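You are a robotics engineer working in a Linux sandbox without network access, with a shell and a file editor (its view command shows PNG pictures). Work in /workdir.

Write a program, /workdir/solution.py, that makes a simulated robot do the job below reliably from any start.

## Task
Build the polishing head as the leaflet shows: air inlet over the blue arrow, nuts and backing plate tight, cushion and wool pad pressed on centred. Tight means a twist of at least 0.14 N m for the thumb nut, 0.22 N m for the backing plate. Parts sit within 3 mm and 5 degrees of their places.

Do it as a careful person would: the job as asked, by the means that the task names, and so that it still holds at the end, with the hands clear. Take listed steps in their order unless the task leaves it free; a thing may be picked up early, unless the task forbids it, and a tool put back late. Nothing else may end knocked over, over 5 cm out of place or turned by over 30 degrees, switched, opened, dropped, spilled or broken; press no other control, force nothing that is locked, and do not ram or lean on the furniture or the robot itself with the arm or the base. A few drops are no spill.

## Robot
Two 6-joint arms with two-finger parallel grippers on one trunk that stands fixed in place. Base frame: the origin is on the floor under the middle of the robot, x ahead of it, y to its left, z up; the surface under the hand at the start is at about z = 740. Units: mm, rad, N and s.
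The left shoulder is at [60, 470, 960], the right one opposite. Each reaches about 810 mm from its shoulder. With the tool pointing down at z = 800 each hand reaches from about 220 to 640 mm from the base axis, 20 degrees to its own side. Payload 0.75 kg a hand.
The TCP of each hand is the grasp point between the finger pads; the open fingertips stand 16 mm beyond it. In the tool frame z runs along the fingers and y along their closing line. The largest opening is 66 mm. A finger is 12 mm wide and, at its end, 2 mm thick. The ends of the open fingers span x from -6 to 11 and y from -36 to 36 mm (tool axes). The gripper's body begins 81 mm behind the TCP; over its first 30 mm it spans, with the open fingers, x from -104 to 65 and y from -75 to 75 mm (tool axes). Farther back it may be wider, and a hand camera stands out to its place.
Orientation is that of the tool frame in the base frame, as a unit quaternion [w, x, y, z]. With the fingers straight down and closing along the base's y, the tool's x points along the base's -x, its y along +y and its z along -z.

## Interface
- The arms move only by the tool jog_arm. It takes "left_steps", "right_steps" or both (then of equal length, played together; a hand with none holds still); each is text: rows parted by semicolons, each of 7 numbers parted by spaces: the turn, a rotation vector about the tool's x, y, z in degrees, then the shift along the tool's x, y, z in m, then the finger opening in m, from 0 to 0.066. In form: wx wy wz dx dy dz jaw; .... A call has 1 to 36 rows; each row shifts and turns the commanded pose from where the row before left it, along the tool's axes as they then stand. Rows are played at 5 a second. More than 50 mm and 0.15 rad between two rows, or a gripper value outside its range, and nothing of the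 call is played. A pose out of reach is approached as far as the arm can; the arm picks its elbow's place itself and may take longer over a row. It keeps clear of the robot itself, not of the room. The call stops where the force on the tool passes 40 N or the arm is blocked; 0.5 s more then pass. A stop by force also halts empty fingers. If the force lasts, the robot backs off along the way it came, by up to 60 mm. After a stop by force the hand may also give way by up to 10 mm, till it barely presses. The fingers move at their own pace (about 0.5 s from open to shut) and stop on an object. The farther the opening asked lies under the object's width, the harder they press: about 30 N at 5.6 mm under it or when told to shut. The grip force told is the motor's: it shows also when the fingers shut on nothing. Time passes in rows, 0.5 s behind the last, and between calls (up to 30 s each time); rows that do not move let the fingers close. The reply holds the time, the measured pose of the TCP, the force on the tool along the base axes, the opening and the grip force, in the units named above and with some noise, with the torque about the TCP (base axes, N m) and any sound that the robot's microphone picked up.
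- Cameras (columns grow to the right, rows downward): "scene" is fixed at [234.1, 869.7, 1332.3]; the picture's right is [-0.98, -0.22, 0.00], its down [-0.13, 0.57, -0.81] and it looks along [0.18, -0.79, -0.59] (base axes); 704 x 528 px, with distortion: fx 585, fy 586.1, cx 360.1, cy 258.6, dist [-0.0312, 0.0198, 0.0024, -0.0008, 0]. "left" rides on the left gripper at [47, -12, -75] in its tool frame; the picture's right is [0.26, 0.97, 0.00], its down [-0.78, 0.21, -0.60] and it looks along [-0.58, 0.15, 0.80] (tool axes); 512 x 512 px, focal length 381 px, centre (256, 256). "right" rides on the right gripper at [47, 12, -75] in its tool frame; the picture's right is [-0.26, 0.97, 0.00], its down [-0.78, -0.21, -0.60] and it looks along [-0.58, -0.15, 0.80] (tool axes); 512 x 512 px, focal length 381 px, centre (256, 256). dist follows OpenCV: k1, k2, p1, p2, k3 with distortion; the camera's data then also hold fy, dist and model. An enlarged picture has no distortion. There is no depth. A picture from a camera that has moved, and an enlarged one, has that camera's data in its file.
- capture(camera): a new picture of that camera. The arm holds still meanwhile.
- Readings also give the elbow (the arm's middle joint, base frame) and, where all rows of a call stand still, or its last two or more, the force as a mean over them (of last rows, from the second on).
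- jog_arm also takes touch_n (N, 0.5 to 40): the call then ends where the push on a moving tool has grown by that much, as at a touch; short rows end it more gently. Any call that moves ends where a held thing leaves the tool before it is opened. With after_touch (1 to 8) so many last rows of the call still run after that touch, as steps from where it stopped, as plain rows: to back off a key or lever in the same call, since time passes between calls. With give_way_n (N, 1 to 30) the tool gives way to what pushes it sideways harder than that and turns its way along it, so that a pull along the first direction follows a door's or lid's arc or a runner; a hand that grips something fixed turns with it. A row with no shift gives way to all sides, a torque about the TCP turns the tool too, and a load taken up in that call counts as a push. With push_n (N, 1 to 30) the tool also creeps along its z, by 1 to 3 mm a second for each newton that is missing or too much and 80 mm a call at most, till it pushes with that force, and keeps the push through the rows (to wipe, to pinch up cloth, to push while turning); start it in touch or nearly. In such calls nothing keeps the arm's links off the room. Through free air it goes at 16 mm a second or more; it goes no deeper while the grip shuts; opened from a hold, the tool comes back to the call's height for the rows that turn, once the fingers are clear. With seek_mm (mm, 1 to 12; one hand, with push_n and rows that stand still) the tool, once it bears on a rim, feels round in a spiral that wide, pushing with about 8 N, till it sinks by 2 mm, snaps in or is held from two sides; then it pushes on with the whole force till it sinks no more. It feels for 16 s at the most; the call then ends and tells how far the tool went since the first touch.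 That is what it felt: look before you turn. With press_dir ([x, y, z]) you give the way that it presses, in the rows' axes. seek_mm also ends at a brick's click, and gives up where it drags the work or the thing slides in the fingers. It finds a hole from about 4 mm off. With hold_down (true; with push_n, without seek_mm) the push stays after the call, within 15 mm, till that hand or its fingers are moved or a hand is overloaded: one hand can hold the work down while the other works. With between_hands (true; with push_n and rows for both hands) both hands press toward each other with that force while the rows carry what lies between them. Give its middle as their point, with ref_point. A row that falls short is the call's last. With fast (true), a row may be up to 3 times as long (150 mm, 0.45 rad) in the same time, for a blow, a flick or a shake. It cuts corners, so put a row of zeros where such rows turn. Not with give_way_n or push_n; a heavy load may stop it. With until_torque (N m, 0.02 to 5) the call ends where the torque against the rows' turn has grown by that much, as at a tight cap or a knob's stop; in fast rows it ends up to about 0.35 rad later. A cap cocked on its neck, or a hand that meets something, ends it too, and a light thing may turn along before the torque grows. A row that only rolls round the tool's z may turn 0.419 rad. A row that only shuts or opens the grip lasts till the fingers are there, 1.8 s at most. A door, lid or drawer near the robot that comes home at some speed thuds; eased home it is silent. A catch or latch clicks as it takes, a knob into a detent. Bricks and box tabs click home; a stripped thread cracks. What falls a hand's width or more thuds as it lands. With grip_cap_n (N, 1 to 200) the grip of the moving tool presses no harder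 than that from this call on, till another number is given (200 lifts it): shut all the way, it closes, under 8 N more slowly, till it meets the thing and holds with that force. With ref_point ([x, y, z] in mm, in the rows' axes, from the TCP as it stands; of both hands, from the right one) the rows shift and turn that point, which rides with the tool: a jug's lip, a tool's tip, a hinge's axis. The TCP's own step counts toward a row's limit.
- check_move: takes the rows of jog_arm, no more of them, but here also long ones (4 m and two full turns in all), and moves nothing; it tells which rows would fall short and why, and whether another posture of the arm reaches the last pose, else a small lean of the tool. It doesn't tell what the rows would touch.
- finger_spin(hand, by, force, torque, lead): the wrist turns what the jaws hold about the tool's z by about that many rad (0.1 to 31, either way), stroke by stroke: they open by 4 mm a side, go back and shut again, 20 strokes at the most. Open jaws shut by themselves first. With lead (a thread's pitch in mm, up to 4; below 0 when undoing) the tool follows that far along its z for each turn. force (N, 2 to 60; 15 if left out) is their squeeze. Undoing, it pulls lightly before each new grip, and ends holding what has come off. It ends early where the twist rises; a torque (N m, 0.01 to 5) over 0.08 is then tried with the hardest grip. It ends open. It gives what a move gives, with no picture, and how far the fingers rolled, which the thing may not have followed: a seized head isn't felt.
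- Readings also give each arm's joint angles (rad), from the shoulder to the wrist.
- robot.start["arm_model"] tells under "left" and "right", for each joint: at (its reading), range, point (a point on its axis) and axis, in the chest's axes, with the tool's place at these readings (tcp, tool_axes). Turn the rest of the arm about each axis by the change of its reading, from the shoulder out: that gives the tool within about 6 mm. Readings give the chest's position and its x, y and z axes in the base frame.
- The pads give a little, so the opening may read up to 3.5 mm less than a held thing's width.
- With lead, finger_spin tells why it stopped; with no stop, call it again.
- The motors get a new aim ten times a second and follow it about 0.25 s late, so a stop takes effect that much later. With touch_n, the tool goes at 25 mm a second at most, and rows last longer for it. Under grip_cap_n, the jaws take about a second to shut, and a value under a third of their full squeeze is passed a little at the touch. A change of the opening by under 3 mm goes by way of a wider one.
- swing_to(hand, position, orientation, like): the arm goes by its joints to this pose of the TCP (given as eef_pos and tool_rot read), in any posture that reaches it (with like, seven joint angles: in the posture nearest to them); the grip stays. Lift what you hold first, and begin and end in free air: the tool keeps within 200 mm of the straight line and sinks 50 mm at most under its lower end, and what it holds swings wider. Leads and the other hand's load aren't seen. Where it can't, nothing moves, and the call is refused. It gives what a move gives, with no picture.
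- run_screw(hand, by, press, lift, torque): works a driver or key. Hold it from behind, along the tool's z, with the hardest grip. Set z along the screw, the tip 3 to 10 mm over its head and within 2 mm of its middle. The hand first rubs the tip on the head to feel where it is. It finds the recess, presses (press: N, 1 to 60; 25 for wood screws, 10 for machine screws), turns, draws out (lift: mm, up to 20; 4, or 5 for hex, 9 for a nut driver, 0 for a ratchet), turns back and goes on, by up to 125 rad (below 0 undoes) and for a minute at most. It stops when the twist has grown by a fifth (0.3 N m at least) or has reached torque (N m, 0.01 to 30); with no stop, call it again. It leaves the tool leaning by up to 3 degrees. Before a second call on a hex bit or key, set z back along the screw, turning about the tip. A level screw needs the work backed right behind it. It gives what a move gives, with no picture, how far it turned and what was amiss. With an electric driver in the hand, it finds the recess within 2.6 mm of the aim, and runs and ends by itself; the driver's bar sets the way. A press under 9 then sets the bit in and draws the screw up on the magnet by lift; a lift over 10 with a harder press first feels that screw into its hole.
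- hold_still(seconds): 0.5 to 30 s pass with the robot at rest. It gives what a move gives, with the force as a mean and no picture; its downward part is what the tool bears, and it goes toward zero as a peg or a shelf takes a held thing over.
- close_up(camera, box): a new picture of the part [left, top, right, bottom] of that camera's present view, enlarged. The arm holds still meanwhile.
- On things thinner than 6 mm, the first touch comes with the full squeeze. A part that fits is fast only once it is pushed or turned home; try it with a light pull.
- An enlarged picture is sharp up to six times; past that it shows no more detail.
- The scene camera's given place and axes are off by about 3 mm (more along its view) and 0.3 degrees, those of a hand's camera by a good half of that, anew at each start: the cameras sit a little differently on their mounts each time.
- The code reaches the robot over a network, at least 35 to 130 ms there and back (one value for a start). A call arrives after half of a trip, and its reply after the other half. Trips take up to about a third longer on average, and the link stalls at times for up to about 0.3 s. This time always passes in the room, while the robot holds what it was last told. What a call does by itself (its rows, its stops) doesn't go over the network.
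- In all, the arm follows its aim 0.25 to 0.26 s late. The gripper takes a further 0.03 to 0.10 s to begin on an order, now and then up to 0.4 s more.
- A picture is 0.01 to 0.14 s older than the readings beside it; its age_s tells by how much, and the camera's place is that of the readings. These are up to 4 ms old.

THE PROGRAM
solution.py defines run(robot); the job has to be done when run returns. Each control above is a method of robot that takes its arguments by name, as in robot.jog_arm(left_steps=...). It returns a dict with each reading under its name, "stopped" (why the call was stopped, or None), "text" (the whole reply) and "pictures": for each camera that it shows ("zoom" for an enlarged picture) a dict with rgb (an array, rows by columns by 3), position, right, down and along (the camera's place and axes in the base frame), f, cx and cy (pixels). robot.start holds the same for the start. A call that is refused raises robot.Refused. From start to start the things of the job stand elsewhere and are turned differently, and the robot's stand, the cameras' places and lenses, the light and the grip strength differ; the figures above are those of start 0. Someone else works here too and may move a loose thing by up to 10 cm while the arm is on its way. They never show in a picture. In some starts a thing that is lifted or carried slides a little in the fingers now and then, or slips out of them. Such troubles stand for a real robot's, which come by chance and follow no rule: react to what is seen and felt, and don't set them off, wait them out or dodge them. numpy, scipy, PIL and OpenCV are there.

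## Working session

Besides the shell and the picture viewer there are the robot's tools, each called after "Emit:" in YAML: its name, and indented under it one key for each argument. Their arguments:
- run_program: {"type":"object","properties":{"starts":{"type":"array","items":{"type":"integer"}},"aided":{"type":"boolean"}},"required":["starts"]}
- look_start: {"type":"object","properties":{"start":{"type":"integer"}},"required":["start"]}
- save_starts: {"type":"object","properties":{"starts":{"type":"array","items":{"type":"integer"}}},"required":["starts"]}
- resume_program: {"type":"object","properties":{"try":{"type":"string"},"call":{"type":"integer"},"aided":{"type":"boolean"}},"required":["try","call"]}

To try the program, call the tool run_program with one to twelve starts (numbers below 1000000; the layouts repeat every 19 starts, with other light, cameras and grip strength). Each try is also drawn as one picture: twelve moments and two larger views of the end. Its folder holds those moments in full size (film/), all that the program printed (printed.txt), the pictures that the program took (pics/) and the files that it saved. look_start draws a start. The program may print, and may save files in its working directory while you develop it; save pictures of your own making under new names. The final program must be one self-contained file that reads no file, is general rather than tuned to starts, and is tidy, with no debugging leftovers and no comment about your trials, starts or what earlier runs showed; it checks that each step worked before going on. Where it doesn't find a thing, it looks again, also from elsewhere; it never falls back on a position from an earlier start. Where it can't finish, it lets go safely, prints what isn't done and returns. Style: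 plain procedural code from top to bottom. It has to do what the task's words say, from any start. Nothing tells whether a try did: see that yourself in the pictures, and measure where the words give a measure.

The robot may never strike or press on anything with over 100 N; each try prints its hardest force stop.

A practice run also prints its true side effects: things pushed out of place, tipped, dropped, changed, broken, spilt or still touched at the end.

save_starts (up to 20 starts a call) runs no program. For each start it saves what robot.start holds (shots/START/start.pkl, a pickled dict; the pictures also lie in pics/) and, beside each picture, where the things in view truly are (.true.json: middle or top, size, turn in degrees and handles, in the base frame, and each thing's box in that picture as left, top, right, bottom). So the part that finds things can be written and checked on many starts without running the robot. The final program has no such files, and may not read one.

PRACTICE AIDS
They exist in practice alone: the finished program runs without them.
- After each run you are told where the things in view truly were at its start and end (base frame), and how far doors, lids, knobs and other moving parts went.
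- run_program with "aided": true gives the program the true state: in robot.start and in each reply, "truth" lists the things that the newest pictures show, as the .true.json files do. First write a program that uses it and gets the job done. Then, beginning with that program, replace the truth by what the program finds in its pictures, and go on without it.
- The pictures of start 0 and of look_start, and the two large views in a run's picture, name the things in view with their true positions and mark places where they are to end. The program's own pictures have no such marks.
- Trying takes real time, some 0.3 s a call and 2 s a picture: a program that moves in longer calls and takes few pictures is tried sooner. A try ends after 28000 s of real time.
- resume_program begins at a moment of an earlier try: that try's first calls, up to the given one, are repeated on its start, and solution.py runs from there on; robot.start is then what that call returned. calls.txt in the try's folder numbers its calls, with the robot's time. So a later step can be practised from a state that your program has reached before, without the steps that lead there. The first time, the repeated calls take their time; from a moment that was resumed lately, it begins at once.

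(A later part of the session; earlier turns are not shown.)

```bash
cd /workdir/dev; cat geo.py head0.py shapes.py fit.py
```

```text
import numpy as np
import cv2
from scipy.spatial.transform import Rotation

UP = np.array([0.0, 0.0, 1.0])
TABLE = 740.0

# ---------------------------------------------------------------- geometry

def pose(R=np.eye(3), p=(0, 0, 0)):
    T = np.eye(4)
    T[:3, :3], T[:3, 3] = R, p
    return T


def rot(v):
    return Rotation.from_rotvec(v).as_matrix()


def rotvec(R):
    return Rotation.from_matrix(R[:3, :3]).as_rotvec()


def rot_z(deg):
    return rot([0, 0, np.radians(deg)])


def shift(x, y, z):
    return pose(p=(x, y, z))


def raised(T, height):
    return shift(0, 0, height) @ T


def inv(T):
    return pose(T[:3, :3].T, -T[:3, :3].T @ T[:3, 3])


def apply(T, P):
    return np.asarray(P, float) @ T[:3, :3].T + T[:3, 3]


def twist(d):
    """Pose from a shift (mm) and a rotation vector (degrees)."""
    return pose(rot(np.radians(d[3:])), d[:3])


def untwist(T):
    return np.r_[T[:3, 3], np.degrees(rotvec(T))]


def norm(v):
    return float(np.linalg.norm(v))


def unit(v):
    return np.asarray(v, float) / np.linalg.norm(v, axis=-1, keepdims=True)


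def wrap(deg, period=360):
    return (deg + period / 2) % period - period / 2


def heading(v):
    return float(np.degrees(np.arctan2(v[1], v[0])))
from scipy.optimize import least_squares
from scipy.spatial import ConvexHull
import pickle
np.set_printoptions(precision=2,suppress=True,linewidth=200)

# ---------------------------------------------------------------- shapes
# A shape holds sample points on its edges, round walls and rolled rims (whose
# outlines depend on the view) and convex solids that hide what lies behind them.

def new_shape():
    return {'points': [], 'tangents': [], 'walls': [], 'rolls': [], 'solids': []}


def add_line(shape, a, b, n):
    a, b = np.array(a, float), np.array(b, float)
    shape['points'].append(a + np.outer((np.arange(n) + 1.0) / (n + 1), b - a))
    shape['tangents'].append(np.tile(unit(b - a), (n, 1)))


def add_outline(shape, corners, z, n):
    for a, b in zip(corners, np.roll(corners, -1, axis=0)):
        add_line(shape, [*a, z], [*b, z], n)


def add_circle(shape, r, z, n, T=np.eye(4), span=(0, 360)):
    a = np.radians(span[0] + (span[1] - span[0]) * (np.arange(n) + 0.5) / n)
    shape['points'].append(apply(T, np.c_[r * np.cos(a), r * np.sin(a), z + 0 * a]))
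    shape['tangents'].append(np.c_[-np.sin(a), np.cos(a), 0 * a] @ T[:3, :3].T)


def add_solid(shape, corners):
    shape['solids'].append(np.unique(ConvexHull(corners).equations.round(6), axis=0))


def add_prism(shape, corners, z0, z1):
    add_solid(shape, [[*c, z] for c in corners for z in (z0, z1)])


def ring(r, n=24):
    a = np.arange(n) * 2 * np.pi / n
    return r * np.c_[np.cos(a), np.sin(a)]


def add_round(shape, r, z0, z1, n, T=np.eye(4)):
    """A cylinder; n points are sampled on each side of its outline."""
    add_solid(shape, apply(T, [[*c, z] for c in ring(r) for z in (z0, z1)]))
    shape['walls'].append((T, r, z0, z1, n))


def box(x0, x1, y0, y1):
    return np.array([[x0, y0], [x1, y0], [x1, y1], [x0, y1]], float)


def add_square(shape, half, straight, z, n):
    """The straight parts of a square with rounded corners."""
    for k in range(4):
        R = rot_z(90 * k)
        add_line(shape, R @ [half, -straight, z], R @ [half, straight, z], n)


def rounded(corners, r):
    return np.concatenate([c + ring(r, 12) for c in corners])

# ---------------------------------------------------------------- edge fitting
# All poses here are in the camera's frame (x right, y down, z along the view).
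# A group is a list of (shape, pose in the group).

def pixels(pic, P):
    z = np.maximum(P[..., 2:], 1.0)
    return P[..., :2] / z * pic['f'] + [pic['cx'] - 0.5, pic['cy'] - 0.5]


def hidden(P, solids, margin):
    """Which of the points P lie behind one of the (shape, pose) pairs."""
    out = np.zeros(len(P), bool)
    for shape, T in solids:
        back = inv(T)
        eye, rays = back[:3, 3], P @ back[:3, :3].T
        for planes in shape['solids']:
            start = planes[:, :3] @ eye + planes[:, 3] - margin
            rate = rays @ planes[:, :3].T
            t = -start / np.where(np.abs(rate) < 1e-9, 1e-9, rate)
            enter = np.where(rate < 0, t, 0).max(axis=1)
            leave = np.where(rate >= 0, t, 1).min(axis=1)
            out |= np.maximum(enter, 0) < np.minimum(leave, 1)
    return out


def edge_samples(group, T):
    """Points and tangents of all edges and outlines, in the group's frame."""
    points, tangents = [], []
    for shape, A in group:
        for P, D in zip(shape['points'], shape['tangents']):
            points.append(apply(A, P))
            tangents.append(D @ A[:3, :3].T)
        for B, r, z0, z1, n in shape['walls']:
            eye = inv(T @ A @ B)[:3, 3]
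            spread = np.arccos(min(r / max(norm(eye[:2]), 1e-6), 1))
            z = z0 + (z1 - z0) * (np.arange(n) + 1.0) / (n + 1)
            for a in np.arctan2(eye[1], eye[0]) + np.array([-spread, spread]):
                points.append(apply(A @ B, np.c_[r * np.cos(a) + 0 * z, r * np.sin(a) + 0 * z, z]))
                tangents.append(np.tile((A @ B)[:3, 2], (n, 1)))
        for r, z, thickness in shape['rolls']:
            out = np.c_[ring(1, 96), np.zeros(96)]
            rays = r * out + z * UP - inv(T @ A)[:3, 3]
            normals = unit((rays * out).sum(axis=1, keepdims=True) * UP - rays[:, 2:] * out)
            points.append(apply(A, r * out + z * UP + thickness / 2 * normals))
            tangents.append(unit(np.cross(normals, rays)) @ A[:3, :3].T)
    return np.concatenate(points), np.concatenate(tangents)


def in_view(pic, group, T, P, blockers):
    Q = apply(T, P)
    u = pixels(pic, Q)
    h, w = pic['rgb'].shape[:2]
    ok = (Q[:, 2] > 10) & (u > 4).all(axis=1) & (u < [w - 5, h - 5]).all(axis=1)
    ok[ok] = ~hidden(Q[ok], [(s, T @ A) for s, A in group], -0.15)
    ok[ok] = ~hidden(Q[ok], blockers, 0.7)
    return ok


def image_normals(pic, T, P, D):
    u = pixels(pic, apply(T, P))
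    t = unit(pixels(pic, apply(T, P + 0.1 * D)) - u + 1e-9)
    return u, np.c_[-t[:, 1], t[:, 0]]


def features(pic):
    """Brightness and two colour channels, scaled so that dark edges count too."""
    if 'features' not in pic:
        rgb = cv2.GaussianBlur(pic['rgb'].astype(np.float32), (0, 0), 0.7)
        r, g, b = cv2.split(np.sqrt(rgb + 6))
        pic['features'] = cv2.merge([(r + g + b) / 3, 1.2 * (r - g), 1.2 * (g - b)])
    return pic['features']


def smooth_wool(pic, T):
    """Make the picture's features show only the outline of the wool that is expected at T."""
    rgb = cv2.GaussianBlur(pic['rgb'].astype(np.float32), (0, 0), 1.5) + 3
    tint = np.log(rgb[..., [0, 2]] / rgb[..., 1:2])
    u = pixels(pic, apply(T, [[*c, 16] for r in (4, 8, 12, 16) for c in ring(r)]))
    own = np.median(cv2.remap(tint, u[None].astype(np.float32), None, cv2.INTER_NEAREST,
                              borderMode=cv2.BORDER_REPLICATE)[0], axis=0)
    wool = (np.linalg.norm((tint - own) / [0.075, 0.11], axis=2) < 1).astype(np.float32)
    blur = max(1.0, 0.9 * pic['f'] / T[2, 3])
    wool = (cv2.GaussianBlur(wool, (0, 0), blur) > 0.5).astype(np.float32)
    pic['features'] = cv2.merge([6 * cv2.GaussianBlur(wool, (0, 0), 2)] * 3)


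def edge_response(pic, u, n, reach):
    """Edge strength along each normal, in steps of half a pixel."""
    s = np.arange(-2 * reach - 2, 2 * reach + 3) * 0.5
    strip = 0
    for side in (-1.5, 0, 1.5):
        at = (u + side * np.c_[n[:, 1], -n[:, 0]])[:, None] + s[None, :, None] * n[:, None]
        strip = strip + cv2.remap(features(pic), at.astype(np.float32), None, cv2.INTER_LINEAR,
                                  borderMode=cv2.BORDER_REPLICATE) / 3
    return s[1:-1], np.linalg.norm(strip[:, 2:] - strip[:, :-2], axis=2)


def match_edges(pic, u, n, reach):
    """Offset to the likeliest edge along each normal, and a weight from 0 to 1."""
    s, g = edge_response(pic, u, n, int(np.ceil(reach)))
    mid = g[:, 1:-1]
    peak = (mid >= g[:, :-2]) & (mid > g[:, 2:])
    worth = peak * mid / (mid + 0.5) * np.exp(-(s[1:-1] / reach) ** 2 * 1.5)
    k, i = worth.argmax(axis=1), np.arange(len(u))
    a, b, c = g[i, k], g[i, k + 1], g[i, k + 2]
    offset = s[k + 1] + 0.25 * np.clip((a - c) / np.minimum(a - 2 * b + c, -1e-6), -1, 1)
    return offset, peak[i, k] * np.clip((b - 0.07) / 0.25, 0, 1)


def search_shift(pic, u, n, reach):
    """The shift of all samples in the picture that meets the most edges."""
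    cell = max(1.0, reach / 18)
    if pic.get('cell') != cell:
        soft = cv2.GaussianBlur(features(pic), (0, 0), 0.7 * cell)
        gx, gy = cv2.Sobel(soft, -1, 1, 0) / 8 * cell, cv2.Sobel(soft, -1, 0, 1) / 8 * cell
        along = np.array([np.linalg.norm(gx * np.cos(a) + gy * np.sin(a), axis=2)
                          for a in np.arange(12, dtype=np.float32) * np.float32(np.pi / 12)])
        along = np.maximum(along - 0.7 * np.roll(along, 6, axis=0), 0)
        pic['cell'], pic['oriented'] = cell, along / (along + 0.3)
    steps = np.arange(-reach, reach + 0.01, cell)
    shifts = np.stack(np.meshgrid(steps, steps), -1).reshape(-1, 2)
    h, w = pic['rgb'].shape[:2]
    at = np.rint(u[None] + shifts[:, None]).astype(int)
    bins = np.rint(np.arctan2(n[:, 1], n[:, 0]) / (np.pi / 12)).astype(int) % 12
    score = pic['oriented'][bins, at[..., 1].clip(0, h - 1), at[..., 0].clip(0, w - 1)].mean(axis=1)
    score *= 1 - 0.08 * (shifts ** 2).sum(axis=1) / reach ** 2
    return shifts[score.argmax()], score.max()


def coarse_pose(pic, group, T, blockers, reach, trials):
    """Best of the trial twists of T, each slid across the view by up to reach mm."""
    found = []
    for d in trials:
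        A = T @ twist(np.array(d, float))
        P, D = edge_samples(group, A)
        ok = np.flatnonzero(in_view(pic, group, A, P, blockers))
        if len(ok) >= 12:
            ok = ok[::len(ok) // 300 + 1]
            scale = apply(A, P[ok])[:, 2].mean() / pic['f']
            reach_px = max(3, int(reach * pic['f'] / max(norm(T[:3, 3]), 60)))
            move, score = search_shift(pic, *image_normals(pic, A, P[ok], D[ok]), reach_px)
            found.append((score, shift(*(move * scale), 0) @ A))
    return [A for _, A in sorted(found, key=lambda f: -f[0])]


def refine_pose(pic, group, T, prior, sigma, blockers):
    """Pull the group's edges onto those in the picture, held back by the prior."""
    zoom = max(1.0, pic['f'] / max(norm(T[:3, 3]), 60) / 4)
    result = {'pose': T, 'score': 0.0, 'count': 0, 'info': np.diag(1 / sigma ** 2)}
    for reach in np.array([6, 6, 4, 4, 3, 3, 2, 2, 2]) * zoom:
        P, D = edge_samples(group, T)
        ok = in_view(pic, group, T, P, blockers)
        if ok.sum() < 12:
            break
        P, D = P[ok], D[ok]
        u, n = image_normals(pic, T, P, D)
        offset, weight = match_edges(pic, u, n, reach)
        J = np.stack([((pixels(pic, apply(T @ twist(d), P)) - u) * n).sum(axis=1) / 0.01
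                      for d in np.eye(6) * 0.01], axis=1)
        away, step = untwist(inv(prior) @ T), np.zeros(6)
        for _ in range(4):
            w = weight / (1 + ((offset - J @ step) / (reach / 4)) ** 2) / (reach * 0.7) ** 2
            info = J.T @ (w[:, None] * J) + np.diag(1 / sigma ** 2)
            step = np.linalg.solve(info, J.T @ (w * offset) - away / sigma ** 2)
        T = T @ twist(step)
        close = np.exp(-((offset - J @ step) / zoom) ** 2)
        result = {'pose': T, 'score': float((weight * close).mean()), 'count': len(P), 'info': info}
    return result


def fit_pose(pic, group, prior, sigma, blockers=(), reach=6, trials=((0,) * 6,), keep=2):
    """Pose of the group in the picture, with the share of its edges that were met."""
    sigma = np.array(sigma, float)
    if group[0][0]['rolls']:
        smooth_wool(pic, prior)
    starts = coarse_pose(pic, group, prior, blockers, reach, trials)[:keep] if reach else []
    fits = [refine_pose(pic, group, T, prior, sigma, blockers) for T in starts + [prior]]
    return max(fits, key=lambda f: f['score'] * min(1, f['count'] / 40))
```

```bash
cd /workdir/dev; cat models.py arm.py
```

```text
# ---------------------------------------------------------------- the things
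# Each has its origin under its axis, with z up. The flange's x points away from
# the arrow, the motor's along the inlet and the clamp's to a hole.

STUDS = ring(40, 3)
FLANGE_TOP, STUD_TOP = 17.3, 87.0


def flange_shape():
    s = new_shape()
    add_prism(s, rounded(box(-47, 47, -47, 47), 5), 4, 16.7)
    add_square(s, 51.5, 46, FLANGE_TOP, 16)
    add_square(s, 52.1, 46, 16.7, 16)
    add_square(s, 20.6, 17, FLANGE_TOP, 8)
    add_outline(s, [[-48.6, 0], [-33.1, -7.8], [-33.1, 7.8]], FLANGE_TOP, 8)
    add_prism(s, box(-64.6, 64.6, -64.6, 64.6), 0, 4)
    add_square(s, 64.6, 64.6, 4, 14)
    add_square(s, 64.6, 64.6, 0, 14)
    for k in range(4):
        R = rot_z(90 * k)
        for y0, y1 in ((19, 44.1), (-44.1, -19)):
            block = box(53.2, 64, y0, y1) @ R[:2, :2].T
            add_prism(s, block, 4, 13.4)
            add_outline(s, block, 13.4, 4)
            add_outline(s, block, 4, 3)
            add_circle(s, 2.9, 13.5, 8, pose(p=R @ [58.3, (y0 + y1) / 2, 0]))
    for stud in STUDS:
        add_round(s, 2.9, FLANGE_TOP, STUD_TOP - 1, 12, shift(*stud, 0))
        add_circle(s, 2.9, STUD_TOP - 1, 8, shift(*stud, 0))
    return s


def motor_shape():
    s = new_shape()
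    add_prism(s, rounded(box(-15.9, 15.9, -15.9, 15.9), 3), 0, 6.1)
    add_square(s, 18.9, 15, 0.3, 8)
    add_square(s, 18.6, 15, 6.1, 12)
    add_round(s, 22.45, 6.1, 57.7, 20)
    add_circle(s, 22.45, 57.7, 48)
    add_round(s, 11.5, 57.7, 76.5, 8)
    add_circle(s, 11.5, 57.7, 24)
    add_circle(s, 11.5, 76.5, 32)
    add_round(s, 3.95, 77.5, 96.2, 8)
    add_circle(s, 3, 97, 12)
    inlet = pose(rot([0, np.pi / 2, 0]), [0, 0, 29.9])
    add_round(s, 7.1, 21, 28, 3, inlet)
    add_circle(s, 7.1, 28, 16, inlet)
    add_round(s, 5.95, 28, 39.85, 8, inlet)
    add_circle(s, 5.95, 39.85, 20, inlet)
    return s


def clamp_shape():
    s = new_shape()
    add_prism(s, rounded(STUDS, 10.15), 0, 6)
    for k in range(3):
        R = rot_z(120 * k)
        corner = pose(R) @ shift(40, 0, 0)
        for z, r in ((0, 10.55), (6, 9.95)):
            add_line(s, R @ [-20 - r, -34.6, z], R @ [-20 - r, 34.6, z], 22)
            add_circle(s, r - 0.15, z, 8, corner, (-60, 60))
        add_circle(s, 3.65, 6, 12, corner)
    add_round(s, 16.75, 6, 18.9, 4)
    add_circle(s, 16.75, 6, 32)
    add_circle(s, 16.45, 18.9, 40)
    add_circle(s, 11.85, 18.9, 32)
    return s


def turned_shape(walls, circles):
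    """A round thing, from walls (r, from z, to z, samples) and circles (r, z, samples)."""
    s = new_shape()
    for wall in walls:
        add_round(s, *wall)
    for circle in circles:
        add_circle(s, *circle)
    return s


def pad_shape():
    s = new_shape()
    s['rolls'].append((21.5, 9, 15))
    add_solid(s, [[*c, z] for r, z in ((22, 2), (26.5, 4.5), (26.5, 13.5), (22, 16)) for c in ring(r)])
    return s


def finger_edges(jaw):
    """The edges of the fingers that the hand's camera sees well."""
    s = new_shape()
    for side in (1, -1):
        y = jaw / 2 - 0.15
        far, near = [-1.45, side * y, 16], [8.9, side * y, 16]
        far_root, near_root = [-18.35, side * (y + 4.56), -32], [22.35, side * (y + 4.56), -32]
        add_line(s, far, near, 12)
        add_line(s, far, far_root, 24)
        add_line(s, near, near_root, 24)
        add_line(s, near, [8.9, side * (y + 1.5), 16], 4)
        add_solid(s, [[x, y + side * out, z] for out, corners in ((0, (far, near, far_root, near_root)),
                      (1.5, (far, near)), (23, (far_root, near_root))) for x, y, z in corners])
    return s


def hand_corners(jaw):
    """The corners of the convex pieces of a hand: two fingers, rail, two cameras and wrist."""
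    sections = ((16, -1.5, 9, -0.2, 1.5), (-34, -20, 26.5, 4.3, 24.5), (-52, -28, 32, 6, 28), (-72, -22, 22, 6, 28))
    fingers = [[[x, side * (jaw / 2 + y), z] for z, *sides in sections for x, y in box(*sides)] for side in (1, -1)]
    blocks = ((-97, -72, -30, 18, -77, 77), (-96, -70, 20, 68, -25, 25),
              (-148, -100, -106, -38, -45, 45), (-235, -97, -40, 35, -35, 35))
    return fingers + [[[x, y, z] for z in (z0, z1) for x, y in box(*sides)] for z0, z1, *sides in blocks]


def bulk(pieces):
    s = new_shape()
    for corners in pieces:
        add_solid(s, corners)
    return s


SHAPES = {
    'flange': flange_shape(),
    'motor': motor_shape(),
    'clamp': clamp_shape(),
    'nut': turned_shape([(9.9, 4, 13.3, 10)], [(9.2, 14, 40), (9.9, 4, 40), (3.3, 14, 20)]),
    'guard': turned_shape([(29, 5, 17, 5)], [(29, 17, 64), (26.4, 17, 64), (29, 5, 64)]),
    'plate': turned_shape([(25.7, 18.8, 29.3, 6), (10.5, 0, 18.8, 6)], [(25, 30, 72), (25.7, 18.8, 72), (10.5, 0, 24)]),
    'cushion': turned_shape([(26, 1.1, 11.45, 6)], [(25.45, 12, 72), (26, 1.1, 72)]),
    'pad': pad_shape(),
}

# ---------------------------------------------------------------- arm model
# Poses are true ones in the base frame unless they are called "read".
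# The error terms are: 6 joint offsets (degrees), a twist of the tool,
# 3 sags under the arm's weight, and a shift of the shoulder.

ERROR_MEAN = np.r_[np.zeros(12), 0.7, 0.55, 0.15, np.zeros(3)]
ERROR_SIGMA = np.r_[[2.5] * 6, [1.0] * 3, [0.3] * 3, 0.3, 0.3, 0.1, 1.5, 1.5, 1.5]
JOINTS = [0, 1, 3, 4, 5, 6]
HANDS = ('left', 'right')
TIP = np.array([3.7, 0, 16])  # between the ends of the fingers, in the tool frame
WRIST = np.array([0, 0, -200])
world = {}
arms = {}


def forward(hand, q):
    """Tool pose by the arm model, with each joint's point and axis."""
    arm, T, joints = arms[hand], shift(*world['chest']), []
    for point, axis, angle in zip(arm['points'], arm['axes'], q - arm['at']):
        joints.append((apply(T, point), T[:3, :3] @ axis))
        R = cv2.Rodrigues(axis * angle)[0]
        T = T @ pose(R, point - R @ point)
    return T @ arm['tool'], np.array(joints)


def jacobian(T, joints):
    return np.c_[np.cross(joints[:, 1], T[:3, 3] - joints[:, 0]), joints[:, 1]].T


def inverse(hand, goal, q):
    for _ in range(30):
        T, joints = forward(hand, q)
        miss = np.r_[goal[:3, 3] - T[:3, 3], 200 * rotvec(goal[:3, :3] @ T[:3, :3].T)]
        if norm(miss) < 0.01:
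            break
        J = jacobian(T, joints) * np.c_[[1, 1, 1, 200, 200, 200]]
        step = np.linalg.solve(J.T @ J + 4 * np.eye(6), J.T @ miss)
        q = q + step * min(1, 0.3 / np.abs(step).max())
        q[2] = max(q[2], arms[hand]['straight'] + 0.05)
    return q


def joint_errors(T, joints, error):
    levers = (np.cross(apply(T, [-12, 0, -110]) - joints[:, 0], -UP) * joints[:, 1]).sum(axis=1)
    return np.radians(error[:6] + np.r_[0, error[12:15] / [500, 300, 30], 0, 0] * levers)


def true_from_read(hand, read, q, error):
    T, joints = forward(hand, q)
    bent = forward(hand, q + joint_errors(T, joints, error))[0]
    return shift(*error[15:]) @ bent @ inv(T) @ read @ twist(error[6:12])


def joints_for(hand, goal, q):
    """The joint readings at which the tool truly is at goal."""
    error = arms[hand]['error']
    q = inverse(hand, shift(*-error[15:]) @ goal @ inv(twist(error[6:12])), q)
    return q - joint_errors(*forward(hand, q), error)


def reading(name, hand):
    return world['reply'][hand + '_' + name]


def read_pose(hand):
    w, x, y, z = reading('tool_rot', hand)
    return pose(Rotation.from_quat([x, y, z, w]).as_matrix(), reading('eef_pos', hand))


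def read_joints(hand):
    return inverse(hand, read_pose(hand), np.array(reading('joint angles', hand))[JOINTS])


def tool_pose(hand):
    return true_from_read(hand, read_pose(hand), read_joints(hand), arms[hand]['error'])


def camera_pose(hand):
    return tool_pose(hand) @ arms[hand]['eye']


def picture_pose(pic):
    U, _, V = np.linalg.svd(np.c_[pic['right'], pic['down'], pic['along']])
    return pose(U @ V, pic['position'])


def set_up(robot):
    world.update(robot=robot, reply=robot.start, lenses=robot.start['pictures'],
                 chest=np.array(robot.start['chest position']))
    for hand, side in zip(HANDS, (1, -1)):
        model = robot.start['arm_model'][hand]
        points, at = np.array(model['point'])[JOINTS], np.array(model['at'])[JOINTS]
        U, _, V = np.linalg.svd(np.array(model['tool_axes']).T)
        bend = np.arccos(unit(points[2] - points[1]) @ unit(points[4] - points[2]))
        arm = arms[hand] = {
            'points': points, 'axes': unit(np.array(model['axis'])[JOINTS]), 'at': at,
            'tool': pose(U @ V, model['tcp']), 'straight': at[2] - bend, 'side': side,
            'shoulder': points[1] + world['chest'], 'error': ERROR_MEAN.copy(), 'views': [],
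            'jaw': 66.0, 'friction': np.zeros(6), 'bias': np.zeros(6)}
        arm['eye'] = inv(read_pose(hand)) @ picture_pose(robot.start['pictures'][hand])
        start_afresh(hand)


def start_afresh(hand):
    """Take the arm's present pose as its aim."""
    q = read_joints(hand)
    arms[hand].update(aim=q, want=q, commanded=forward(hand, q)[0], goal=tool_pose(hand),
                      trim=np.zeros(6), way=np.zeros(6), drag=np.zeros(6))


def tool_at(p, azimuth, tilt):
    """Tool pose with its tip at p and level fingers that lean by tilt towards the azimuth."""
    return pose(rot_z(azimuth) @ rot([0, np.pi - np.radians(tilt), 0]), p) @ shift(*-TIP)


def outward(hand, p):
    return heading(np.asarray(p)[:2] - arms[hand]['shoulder'][:2])


def stretch(hand, T):
    return norm(apply(T, WRIST) - arms[hand]['shoulder'])


def within_reach(hand, T, most=590):
    """The pose T, drawn in towards the shoulder if the arm would be too straight."""
    out = apply(T, WRIST) - arms[hand]['shoulder']
    excess = norm(out[:2]) - np.sqrt(most ** 2 - out[2] ** 2)
    return shift(*-max(excess, 0) * unit(out[:2]), 0) @ T


# ---------------------------------------------------------------- moving
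# The joints trail their aim by their friction, so the aim leads the wanted angle
# by that much; what error is left is trimmed out from the readings.

class Trouble(Exception):
    """A step did not work."""


def call(name, **arguments):
    reply = getattr(world['robot'], name)(**arguments)
    if 'left_eef_pos' in reply:
        world['reply'] = reply
    return reply


def send(hand, aims, jaw=None, **options):
    """Send the motors' aim through these joint angles; a new opening of the fingers comes first."""
    arm, rows = arms[hand], []
    if jaw is not None and jaw != arm['jaw']:
        arm['jaw'], aims = jaw, [arm['aim']] + aims
    for q in aims:
        whole = untwist(inv(forward(hand, arm['aim'])[0]) @ forward(hand, q)[0])
        parts = int(max(norm(whole[:3]) / 42, norm(whole[3:]) / 7.5)) + 1
        for q in np.linspace(arm['aim'], q, parts + 1)[1:]:
            step = inv(arm['commanded']) @ forward(hand, q)[0]
            turn, stride = rotvec(step).round(4), step[:3, 3].round(1)  # rows are played to this fineness
            rows.append(' '.join('%.6f' % v for v in (*np.degrees(turn), *stride / 1000, arm['jaw'] / 1000)))
            arm.update(aim=q, commanded=arm['commanded'] @ pose(rot(turn), stride))
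    for first in range(0, len(rows), 36):
        stopped = call('jog_arm', **{hand + '_steps': ';'.join(rows[first:first + 36])}, **options)['stopped']
        if stopped:
            start_afresh(hand)
            raise Trouble('the %s arm was stopped: %s' % (hand, stopped))


def shoulder_load(hand, q):
    """How the shoulder's friction and its sag grow as the arm reaches out."""
    lever = norm(forward(hand, q)[0][:2, 3] - arms[hand]['shoulder'][:2]) / 550
    return np.array([1, min(1.15, 0.25 + 0.8 * lever), 1, 1, 1, 1]), np.array([0, -0.018 * lever, 0, 0, 0, 0])


def aim_for(hand, q):
    arm = arms[hand]
    scale, sag = shoulder_load(hand, q)
    return q + sag + arm['bias'] + arm['trim'] + (0.72 * arm['way'] + 0.28 * arm['drag']) * arm['friction'] * scale


def note_turning(arm, dq):
    """Most of a joint's friction changes sides at once, the rest as it goes on."""
    arm['way'] = np.where(np.abs(dq) > 0.0006, np.sign(dq), arm['way'])
    arm['drag'] = np.sign(dq) + (arm['drag'] - np.sign(dq)) * np.exp(-np.abs(dq) / 0.01)


def follow(hand, poses, jaw=None, **options):
    arm, aims = arms[hand], []
    for T in poses:
        q = joints_for(hand, within_reach(hand, T, 597), arm['want'])
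        note_turning(arm, q - arm['want'])
        arm.update(want=q, goal=T)
        aims.append(aim_for(hand, q))
    send(hand, aims, jaw, **options)


def between(A, B, step):
    turn = rotvec(B[:3, :3] @ A[:3, :3].T)
    n = int(max(norm(B[:3, 3] - A[:3, 3]) / step, norm(turn) / min(0.11, step / 150))) + 1
    return [pose(rot(turn * k / n) @ A[:3, :3], A[:3, 3] + (B[:3, 3] - A[:3, 3]) * k / n)
            for k in range(1, n + 1)]


def move(hand, goal, jaw=None, step=20, **options):
    """A straight move that slows down at its end."""
    poses = [arms[hand]['goal']] + between(arms[hand]['goal'], goal, step)
    return follow(hand, poses[1:-1] + between(poses[-2], goal, step / 3), jaw, **options)


def lean_of(hand, T):
    """The tip's place, the tool's azimuth from the outward direction, and its lean."""
    tip, azimuth = apply(T, TIP), heading(T[:3, 1]) - 90
    return tip, wrap(azimuth - outward(hand, tip)), np.degrees(np.arctan2(-T[2, 0], -T[2, 2]))


def travel(hand, goal, height, jaw=None):
    """Go up, across with the tip at least this high, and down to the goal."""
    start = arms[hand]['goal']
    (a, turn_a, tilt_a), (b, turn_b, tilt_b) = lean_of(hand, start), lean_of(hand, goal)
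    a[2], b[2] = max(a[2], height), max(b[2], height)
    n = int(max(norm(b - a) / 35, abs(turn_b - turn_a) / 6, abs(tilt_b - tilt_a) / 4)) + 2
    across = []
    for k in np.linspace(0, 1, n):
        tip = a + k * (b - a)
        T = tool_at(tip, outward(hand, tip) + turn_a + k * (turn_b - turn_a), tilt_a + k * (tilt_b - tilt_a))
        across.append(within_reach(hand, T))
    down = [across[-1]] + between(across[-1], goal, 18)
    arms[hand]['trim'] = np.zeros(6)
    return follow(hand, between(start, across[0], 22) + across[1:] + down[1:-1] + between(down[-2], goal, 6), jaw)


def miss(hand, point=TIP):
    """Shift of a point of the tool (mm) and turn (degrees) still wanted, in base axes."""
    T, goal = tool_pose(hand), arms[hand]['goal']
    return np.r_[apply(goal, point) - apply(T, point), np.degrees(rotvec(goal[:3, :3] @ T[:3, :3].T))]


def trim(hand, point, error):
    """Change the aim to take out this error, sparing the joints that stick most."""
    arm = arms[hand]
    T, joints = forward(hand, read_joints(hand))
    scale = np.array([0.15, 0.15, 0.7, 0.35, 0.35, 0.35])
    J = jacobian(T @ shift(*point), joints) * np.c_[[1, 1, 1, 57.3, 57.3, 57.3]] / scale[:, None]
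    freedom = np.array([4, 5, 8, 10, 10, 20]) * 1e-3
    for _ in range(2):
        dq = np.linalg.solve(J.T @ J + np.diag(freedom ** -2.0), J.T @ (error / scale))
        stuck = (dq * arm['way'] < 0) & (np.abs(dq) < 0.3 * arm['friction'])
        freedom[stuck] = 1e-6
    note_turning(arm, dq)
    arm['trim'] = np.clip(arm['trim'] + 0.8 * dq, -0.06, 0.06)


def settle(hand, point=TIP, side=0.4, height=1.0, turn=0.8, tries=8):
    """Work the tool onto its goal in free air."""
    for _ in range(tries):
        error = miss(hand, point)
        if norm(error[:2]) < side and abs(error[2]) < height and norm(error[3:]) < turn:
            return True
        trim(hand, point, error)
        send(hand, [aim_for(hand, arms[hand]['want'])] * 2)
    return False


def measure_friction(hand):
    """Swing each joint to and fro a little and see how far it trails."""
    arm, lags = arms[hand], []
    for way in (-1, 1, -1, 1, -1):
        send(hand, [arm['want'] + way * 0.05 * k for k in (-0.4, 0.1, 0.5, 0.75, 0.9, 1)])
        lags.append(arm['aim'] - read_joints(hand))
    ahead, back = np.mean(lags[1::2], axis=0), np.mean(lags[2::2], axis=0)
    scale, sag = shoulder_load(hand, arm['want'])
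    friction = np.maximum(ahead - back, 0) / 2 / scale
    arm.update(friction=np.minimum(friction, [0.006, 0.03, 0.015, 0.003, 0.003, 0.004]),
               bias=(ahead + back) / 2 - sag, trim=np.zeros(6), way=np.ones(6), drag=np.ones(6))
    log('friction', 1000 * friction, 1000 * arm['bias'])
    follow(hand, [arm['goal']] * 2)


def set_jaw(hand, jaw, **options):
    send(hand, [arms[hand]['aim']], jaw, **options)
    return reading('grip_width', hand)
```

```bash
cd /workdir/dev; cat plan.py see.py survey.py
```

```text
# ---------------------------------------------------------------- planning the grasps
# width: across the grip; grip: height of the fingertips; floor: what they must stay over;
# turn: the period of its symmetry; solids: upright cylinders (x, y, r, top) that bound it.

KINDS = {
    'motor': dict(width=23.0, grip=64, floor=57.7, height=97, turn=360,
                  solids=[(0, 0, 23, 58), (0, 0, 12, 78), (0, 0, 4, 96.5), (32, 0, 9, 37)]),
    'clamp': dict(width=33.5, grip=10, floor=6, height=19, turn=120,
                  solids=[(0, 0, 31, 6), (0, 0, 17, 19)] + [(*hole * 0.8, 19, 6) for hole in STUDS]),
    'nut': dict(width=19.8, grip=5.5, floor=0, height=14, turn=0, pitch=1.0, solids=[(0, 0, 10, 14)]),
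    'guard': dict(width=58.0, grip=7.5, floor=0, height=17, turn=0, solids=[(0, 0, 29, 17)]),
    'plate': dict(width=51.4, grip=21.5, floor=16, height=30, turn=0, pitch=1.25, solids=[(0, 0, 26, 30)]),
    'cushion': dict(width=52.0, grip=4.5, floor=0, height=12, turn=0, solids=[(0, 0, 26, 12)]),
    'pad': dict(width=56.0, grip=7, floor=0, height=18, turn=0, solids=[(0, 0, 29, 18)]),
}
FLANGE_SOLIDS = ([(0, 0, 65, 18)] + [(x, y, 26, 18) for x, y in box(-47, 47, -47, 47)]
                 + [(x, y, 3, STUD_TOP) for x, y in STUDS])
TILTS = np.array([0, 4, 8, 12, 16, 20, 24, 30, 36, 42, 48])
AZIMUTHS = np.arange(0, 360, 10)


def opening(kind):
    return min(66, KINDS[kind]['width'] + 16)


def grasp_pose(kind, p, azimuth, tilt):
    """Tool pose that grips a thing of this kind standing at p."""
    height = max(KINDS[kind]['grip'], KINDS[kind]['floor'] + 3 + 7 * np.sin(np.radians(tilt)))
    return tool_at(p + height * UP, azimuth, tilt)


def obstacles(without=None):
    """All things but one as upright cylinders (x, y, r, top)."""
    things = [(world['flange'], FLANGE_SOLIDS)]
    things += [(part['pose'], KINDS[part['kind']]['solids']) for part in world['parts']
               if part is not without and part['pose'] is not None]
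    return np.array([[*apply(T, [x, y, 0])[:2], r, T[2, 3] + top] for T, solids in things for x, y, r, top in solids]
                    + list(world['furniture']))


def distance_to(points, solids):
    """Least distance of each set of points from the cylinders."""
    aside = np.hypot(points[..., :1] - solids[:, 0], points[..., 1:2] - solids[:, 1]) - solids[:, 2]
    return np.maximum(aside, points[..., 2:] - solids[:, 3]).min(axis=(-1, -2), initial=99)


def clearance(poses, jaw, solids):
    """How far the hand stays from the cylinders at each of these tool poses."""
    pieces = hand_corners(jaw)
    R, p = poses[..., :3, :3], poses[..., None, :3, 3]
    points = [np.linspace(*np.reshape(corners, (-1, 4, 3))[:2], 5).reshape(-1, 3) for corners in pieces[:2]]
    points += [np.linspace(c[4:], np.roll(c[4:], 1, axis=0), 2, endpoint=False).reshape(-1, 3) for c in pieces]
    room = distance_to(np.concatenate(points) @ R.swapaxes(-1, -2) + p, solids)
    rims = [[x + dx, y + dy, top] for x, y, r, top in solids if r < 24 and top > p[..., 2].min() - 15
            for dx, dy in ring(r, 6 if r < 5 else 14)]
    if rims:
        rims = (np.array(rims) - p) @ R
        for planes in bulk(pieces)['solids']:
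            room = np.minimum(room, (rims @ planes[:, :3].T + planes[:, 3]).max(axis=-1).min(axis=-1))
    return room


def grasp_costs(kind, p, solids, jaw, care, margin, azimuths=AZIMUTHS):
    """What speaks against each grasp (hand, tilt, azimuth) of a thing standing at p."""
    poses = np.array([[grasp_pose(kind, np.zeros(3), 0, tilt)] for tilt in TILTS])
    poses = shift(*p) @ np.array([pose(rot_z(azimuth)) for azimuth in azimuths]) @ poses
    room = clearance(poses, jaw, solids[np.linalg.norm(solids[:, :2] - p[:2], axis=1) - solids[:, 2] < 220])
    cost = 3 * np.maximum(1 - room / margin, 0) ** 2 + 10 * np.clip(1.5 - room, 0, 9)
    cost = cost + care * (TILTS[:, None] / 24) ** 2
    costs = []
    for hand in HANDS:
        reach = np.linalg.norm((poses @ np.r_[WRIST, 1])[..., :3] - arms[hand]['shoulder'], axis=-1)
        turn = np.abs(wrap(azimuths - outward(hand, p)))
        costs.append(cost + care * (np.maximum(reach - 555, 0) / 15) ** 2 + (turn / 110) ** 2
                     + 500.0 * ((reach > 592) | (reach < 200) | (turn > 150)))
    return np.array(costs)


def plan_strokes(part):
    """Hand, tilt and the two azimuths between which the fingers can swing round a screwed part."""
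    kind, azimuths = part['kind'], np.arange(0, 360, 4)
    costs = grasp_costs(kind, part['seat'][:3, 3], obstacles(part), KINDS[kind]['width'] + 7, 0.6, 4, azimuths)
    worst = np.maximum.accumulate([np.roll(costs, -k, axis=-1) for k in range(51)])[3:]
    total = worst + 400 / azimuths[3:51, None, None, None]
    total[:, HANDS.index(world['working'])] -= 1
    span, hand, tilt, first = np.unravel_index(total.argmin(), total.shape)
    return HANDS[hand], TILTS[tilt], azimuths[first], azimuths[first] + azimuths[3 + span]


def free_spots(part, solids):
    """Places on the table, in front of the robot, where the part may be set down."""
    spots = [np.array([x, y, world['flange'][2, 3]]) for x in (320, 380, 440) for y in range(-240, 241, 60)]
    radius = max(norm(solid[:2]) + solid[2] for solid in KINDS[part['kind']]['solids'])
    return [spot for spot in spots if distance_to(spot[None], solids * [1, 1, 1, 9]) > radius + 20]


def plan_leg(part, seat):
    """The next carry: hand, tilt, azimuth at the pick, turn on the way, and spot (None for the seat)."""
    kind, solids = part['kind'], obstacles(part)
    places = [part['pose'][:3, 3]] + free_spots(part, solids)
    costs = np.array([grasp_costs(kind, p, solids, opening(kind), 0.3, 10) for p in places]
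                     + [grasp_costs(kind, seat[:3, 3], solids, KINDS[kind]['width'] + 7, 1.0, 6)])
    n = len(AZIMUTHS)
    legs = np.array([(costs[:-1, None] + np.roll(costs, -turn, axis=-1)).min(axis=(2, 3, 4))
                     for turn in range(n)]).transpose(1, 2, 0) + 3
    legs[:, 0] = np.inf
    wanted = heading(seat[:3, 0]) - heading(part['pose'][:3, 0])
    left = np.full((len(costs), n), np.inf)  # cost still to come, by place and turn made so far
    left[-1] = np.where(np.abs(wrap(AZIMUTHS - wanted, KINDS[kind]['turn'] or 10)) <= 5, 0, np.inf)
    for _ in range(2):
        left[:-1] = np.array([(legs + np.roll(left, -made, axis=1)).min(axis=(1, 2)) for made in range(n)]).T
    to, turn = np.unravel_index((legs[0] + left).argmin(), left.shape)
    both = costs[0] + np.roll(costs[to], -turn, axis=-1)
    hand, tilt, azimuth = np.unravel_index(both.argmin(), both.shape)
    return dict(hand=HANDS[hand], tilt=TILTS[tilt], azimuth=AZIMUTHS[azimuth], turn=AZIMUTHS[turn],
                spot=places[to] if to < len(places) else None, cost=(legs[0] + left).min())

# ---------------------------------------------------------------- looking with a hand

def picture(camera):
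    return call('capture', camera=camera)['pictures'][camera]


def enlarged(camera, P):
    """A close-up round the points P, which are given in the camera's frame."""
    lens = world['lenses'][camera]
    u = pixels(lens, P)
    full = np.array(lens['rgb'].shape[1::-1])
    low, high = np.clip(u.min(axis=0), 0, full), np.clip(u.max(axis=0), 0, full)
    size = np.clip(((high - low) / full).max(), 0.17, 1) * full
    corner = np.clip((low + high - size) / 2, 0, full - size)
    return call('close_up', camera=camera, box=[int(v) for v in (*corner, *(corner + size))])['pictures']['zoom']


def shapes_of(parts, frame):
    return [(SHAPES[part['kind']], inv(frame) @ part['pose']) for part in parts]


def look(hand, group, T, sigma, reach, others=(), trials=((0,) * 6,)):
    """Fit a group that is expected at T in a close-up; others are things that may hide it."""
    camera = camera_pose(hand)
    prior = inv(camera) @ T
    P = edge_samples(group, prior)[0]
    P = apply(prior, P[::5])
    pic = enlarged(hand, np.concatenate([P + [dx, dy, 0] for dx, dy in ring(reach + 3, 4)]))
    blockers = [(bulk(hand_corners(reading('grip_width', hand))[:2]), inv(arms[hand]['eye']))]
    blockers += [(shape, inv(camera) @ A) for shape, A in others]
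    fit = fit_pose(pic, group, prior, sigma, blockers, reach, trials)
    note_fit(pic, group, fit, prior, blockers)
    return {'pose': camera @ fit['pose'], 'score': fit['score'] * min(1, fit['count'] / 40),
            'pic': pic, 'camera': camera}


def view_pose(hand, p, azimuth, tilt, distance):
    """Tool pose from which the hand's camera sees p a little above the fingertips."""
    T = tool_at(np.zeros(3), azimuth, tilt)
    camera = T @ arms[hand]['eye']
    return shift(*(p - apply(camera, unit([0, -0.15, 1]) * distance))) @ T


# ---------------------------------------------------------------- calibration

def find_eye(hand):
    """Where the hand's camera truly sits, from the open fingers in its picture."""
    arm = arms[hand]
    fit = fit_pose(picture(hand), [(finger_edges(reading('grip_width', hand)), np.eye(4))],
                   inv(arm['eye']), [2, 2, 2, 0.2, 0.2, 0.2], reach=4)
    if fit['score'] > 0.4:
        arm['eye'] = inv(fit['pose'])
    return fit['score'] > 0.4


def fit_errors():
    """Fit the arms' error terms and the mounting flange's place to all views of it."""
    def misses(x):
        W, out = pose(rot_z(x[3]), x[:3]), [[(x[2] - TABLE) / 3]]
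        for hand, error in zip(HANDS, x[4:].reshape(2, -1)):
            out.append((error - ERROR_MEAN) / ERROR_SIGMA)
            for read, q, seen in arms[hand]['views']:
                out.append(untwist(inv(true_from_read(hand, read, q, error)) @ W @ seen) / ([0.7] * 3 + [0.15] * 3))
        return np.concatenate(out)

    W = world['flange']
    x = np.r_[W[:3, 3], heading(W[:3, 0]), arms['left']['error'], arms['right']['error']]
    x = least_squares(misses, x, x_scale='jac', max_nfev=6).x
    log('calib', x[:4], np.sqrt(np.mean(misses(x) ** 2)))
    world['flange'] = pose(rot_z(x[3]), x[:3])
    for hand, error in zip(HANDS, x[4:].reshape(2, -1)):
        arms[hand]['error'] = error
        arms[hand]['goal'] = tool_pose(hand)


def wake(hand):
    """Learn the arm's friction and its camera's place, high over the table."""
    use(hand)
    p = [430, arms[hand]['side'] * 180, TABLE + 250]
    travel(hand, tool_at(p, outward(hand, p), 0), p[2], 66)
    measure_friction(hand)
    for turn in (0, 40, -40):
        travel(hand, tool_at(p, outward(hand, p) + turn, 0), p[2])
        if find_eye(hand):
            return
    raise Trouble('the %s camera does not show its fingers' % hand)


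def calibrate(hand):
    """Look at the mounting flange from several sides to learn how the readings are off."""
    arm, group = arms[hand], [(SHAPES['flange'], np.eye(4))]
    use(hand)
    for turn, tilt, distance in ((0, 10, 330), (-50, 0, 300), (-60, 25, 260), (0, 25, 260),
                                 (60, 25, 260), (50, 0, 300), (0, -10, 250), (0, 0, 230)):
        W = world['flange']
        T = view_pose(hand, apply(W, [0, 0, 30]), outward(hand, W[:3, 3]) + turn, tilt, distance)
        travel(hand, within_reach(hand, raised(T, max(0, TABLE + 160 - T[2, 3])), 580), TABLE + 140)
        call('hold_still', seconds=0.5)
        reach, trials = 15, [(0,) * 6]
        if not arm['views']:
            reach, trials = 70, [(0, 0, z, 0, 0, yaw) for yaw in (-9, -6, -3, 0, 3, 6, 9) for z in (-10, 10)]
        seen = look(hand, group, W, [50, 50, 50, 8, 8, 8], reach, trials=trials)
        if seen['score'] < 0.55 or reach > 15:
            seen = look(hand, group, seen['pose'], [50, 50, 50, 8, 8, 8], 5)
        if seen['score'] > 0.5:
            arm['views'].append((read_pose(hand), read_joints(hand), inv(seen['pose']) @ tool_pose(hand)))
            fit_errors()
    if len(arm['views']) < 4:
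        raise Trouble('the %s hand could not see the mounting flange well' % hand)

# ---------------------------------------------------------------- finding things

# Kind: colour, least and most area seen (mm2), height of its middle, yaw after which it looks much the same.
LOOKS = {
    'flange': ('grey', 5000, 18000, 17, 90), 'motor': ('olive', 600, 5000, 35, 90),
    'clamp': ('blue', 2000, 8000, 7, 120), 'nut': ('yellow', 110, 900, 9, 0),
    'guard': ('yellow', 1400, 5500, 9, 0), 'plate': ('black', 1100, 5000, 24, 0),
    'cushion': ('red', 1100, 4500, 8, 0), 'pad': ('cream', 1200, 5500, 11, 0)}
BLUE_MARKS = {'flange': [[x, 0, FLANGE_TOP] for x in (-36, -39, -42)], 'motor': [[x, 0, 30] for x in (31, 34, 37)]}
VIEWS = ((500, 70, -12), (330, 30, -12), (420, 430, -12), (660, 330, -5))  # x, y to the hand's side, tilt
CELLS = np.stack(np.meshgrid(np.arange(400, 900, 10.0), np.arange(-700, 700, 10.0)), axis=-1)


def colour_masks(pic):
    """Sort the pixels by their colour against that of the table."""
    r, g, b = cv2.split(np.log(cv2.GaussianBlur(pic['rgb'].astype(np.float32), (0, 0), 1.0) + 3))
    brown = (np.abs(r - g - 0.21) < 0.1) & (np.abs(b - g + 0.22) < 0.13)
    red, blue, light = [c - np.median(c[brown]) if brown.any() else c for c in (r - g, b - g, g)]
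    pale = (red < -0.075) & (red > -0.35) & (blue > -0.2)
    return {'table': (np.abs(red) < 0.075) & (np.abs(blue) < 0.14), 'yellow': blue < -0.35,
            'red': red > 0.3, 'blue': (red < -0.5) & (blue > 0.4),
            'cream': pale & (blue < 0.125) & (light > 0.2), 'olive': pale & (blue < 0.125) & (light < 0.2),
            'grey': pale & (blue > 0.125) & (light > 0.1), 'black': pale & (blue > 0.125) & (light < 0.1)}


def patches(pic, masks, camera, kind):
    """Places of the patches on the table that have this kind's colour and size."""
    colour, least, most, height, _ = LOOKS[kind]
    mask = cv2.morphologyEx(masks[colour].astype(np.uint8), cv2.MORPH_OPEN, np.ones((2, 2)))
    mask = cv2.morphologyEx(mask, cv2.MORPH_CLOSE, np.ones((5, 5)))
    count, labels, stats, middles = cv2.connectedComponentsWithStats(mask)
    places = []
    for k in range(1, count):
        ray = camera[:3, :3] @ np.r_[(middles[k] + 0.5 - [pic['cx'], pic['cy']]) / pic['f'], 1]
        depth = (world['flange'][2, 3] + height - camera[2, 3]) / min(ray[2], -0.01)
        area = stats[k, cv2.CC_STAT_AREA] * (depth / pic['f']) ** 2 / max(-ray[2], 0.01)
        if least < area < most and unit(ray)[2] < -0.55:
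            distance = cv2.distanceTransform((labels != k).astype(np.uint8), cv2.DIST_L2, 3) * depth / pic['f']
            if masks['table'][(distance > 15) & (distance < 45)].mean() > 0.25:
                places.append(camera[:3, 3] + depth * ray - height * UP)
    return places


def shows_blue(seen, kind, T):
    """Whether the arrow or the inlet is in the picture where it would be at the pose T."""
    u = pixels(seen['pic'], apply(inv(seen['camera']) @ T, BLUE_MARKS[kind]))
    rgb = cv2.remap(seen['pic']['rgb'], u[None].astype(np.float32), None, cv2.INTER_LINEAR)[0].astype(float)
    return (rgb[:, 2] > 1.6 * rgb[:, 0] + 10).sum() >= 2


def identify(hand, kind, place):
    """The pose of a thing of this kind near the place, or None if a close-up doesn't show one."""
    group, period = [(SHAPES[kind], np.eye(4))], LOOKS[kind][4]
    sigma = [50, 50, 50, 8, 8, 360] if kind == 'flange' else [15, 15, 2, 0.5, 0.5, 360]
    seen = look(hand, group, shift(*place), sigma, 25 if kind in BLUE_MARKS else 10,
                trials=[(0, 0, 0, 0, 0, yaw) for yaw in range(0, max(period, 1), 5)])
    poses = [seen['pose']]
    if kind in BLUE_MARKS:
        poses = [seen['pose'] @ pose(rot_z(yaw)) for yaw in (0, 90, 180, 270)]
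        poses = [T for T in poses if shows_blue(seen, kind, T)]
    log('identify', kind, place, seen['score'], len(poses))
    if seen['score'] > 0.5 and len(poses) == 1:
        return pose(rot_z(heading(poses[0][:3, 0])), [*poses[0][:2, 3], place[2]])
    return None


def views(rounds):
    """Take the hands to one view of the table after another; later rounds look from other sides."""
    for turn in (0, 50, -50)[:rounds]:
        for hand in sorted(HANDS, key=lambda hand: hand != world['working']):
            for x, y, tilt in VIEWS:
                use(hand)
                p = np.array([x, arms[hand]['side'] * y, TABLE])
                T = view_pose(hand, p, outward(hand, p) + turn, tilt, 420)
                travel(hand, within_reach(hand, T, 575), TABLE + 280, 66)
                call('hold_still', seconds=0.5)
                pic = picture(hand)
                yield hand, pic, colour_masks(pic)


def find_flange():
    for hand, pic, masks in views(3):
        for place in patches(pic, masks, camera_pose(hand), 'flange'):
            T = identify(hand, 'flange', place)
            if T is not None:
                world['flange'] = T
                return
    raise Trouble('the mounting flange was not found')


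def note_bare_table(hand, pic, masks):
    """Remember where the table is seen; what covers it widely counts as rising towards the back."""
    P = apply(inv(camera_pose(hand)), np.dstack([CELLS, np.full(CELLS.shape[:2], world['flange'][2, 3])]))
    world['bare'] |= cv2.remap(masks['table'].astype(np.uint8), pixels(pic, P).astype(np.float32), None,
                               cv2.INTER_NEAREST) > 0
    covered = ~world['bare'] & (np.linalg.norm(CELLS - world['flange'][:2, 3], axis=2) > 100)
    covered = cv2.morphologyEx(covered.astype(np.uint8), cv2.MORPH_OPEN, np.ones((13, 13)))
    solids = np.dstack([CELLS, 24 * covered, TABLE + 10 + 14 * covered.cumsum(axis=1).clip(0, 20)])[::3, ::3]
    world['furniture'] = solids[solids[..., 2] > 0]


def find_parts(least_views=1):
    """Find all loose parts anew."""
    loose = [part for part in world['parts'] if not part['seated']]
    for part in loose:
        part['pose'] = None
    for count, (hand, pic, masks) in enumerate(views(3), 1):
        note_bare_table(hand, pic, masks)
        for kind in dict.fromkeys(part['kind'] for part in loose):
            for place in patches(pic, masks, camera_pose(hand), kind):
                missing = [part for part in loose if part['kind'] == kind and part['pose'] is None]
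                known = [part['pose'][:2, 3] for part in world['parts']
                         if part['kind'] == kind and part['pose'] is not None]
                if missing and all(norm(p - place[:2]) > 16 for p in known):
                    missing[0]['pose'] = identify(hand, kind, place)
        if count >= least_views and all(part['pose'] is not None for part in loose):
            return
```

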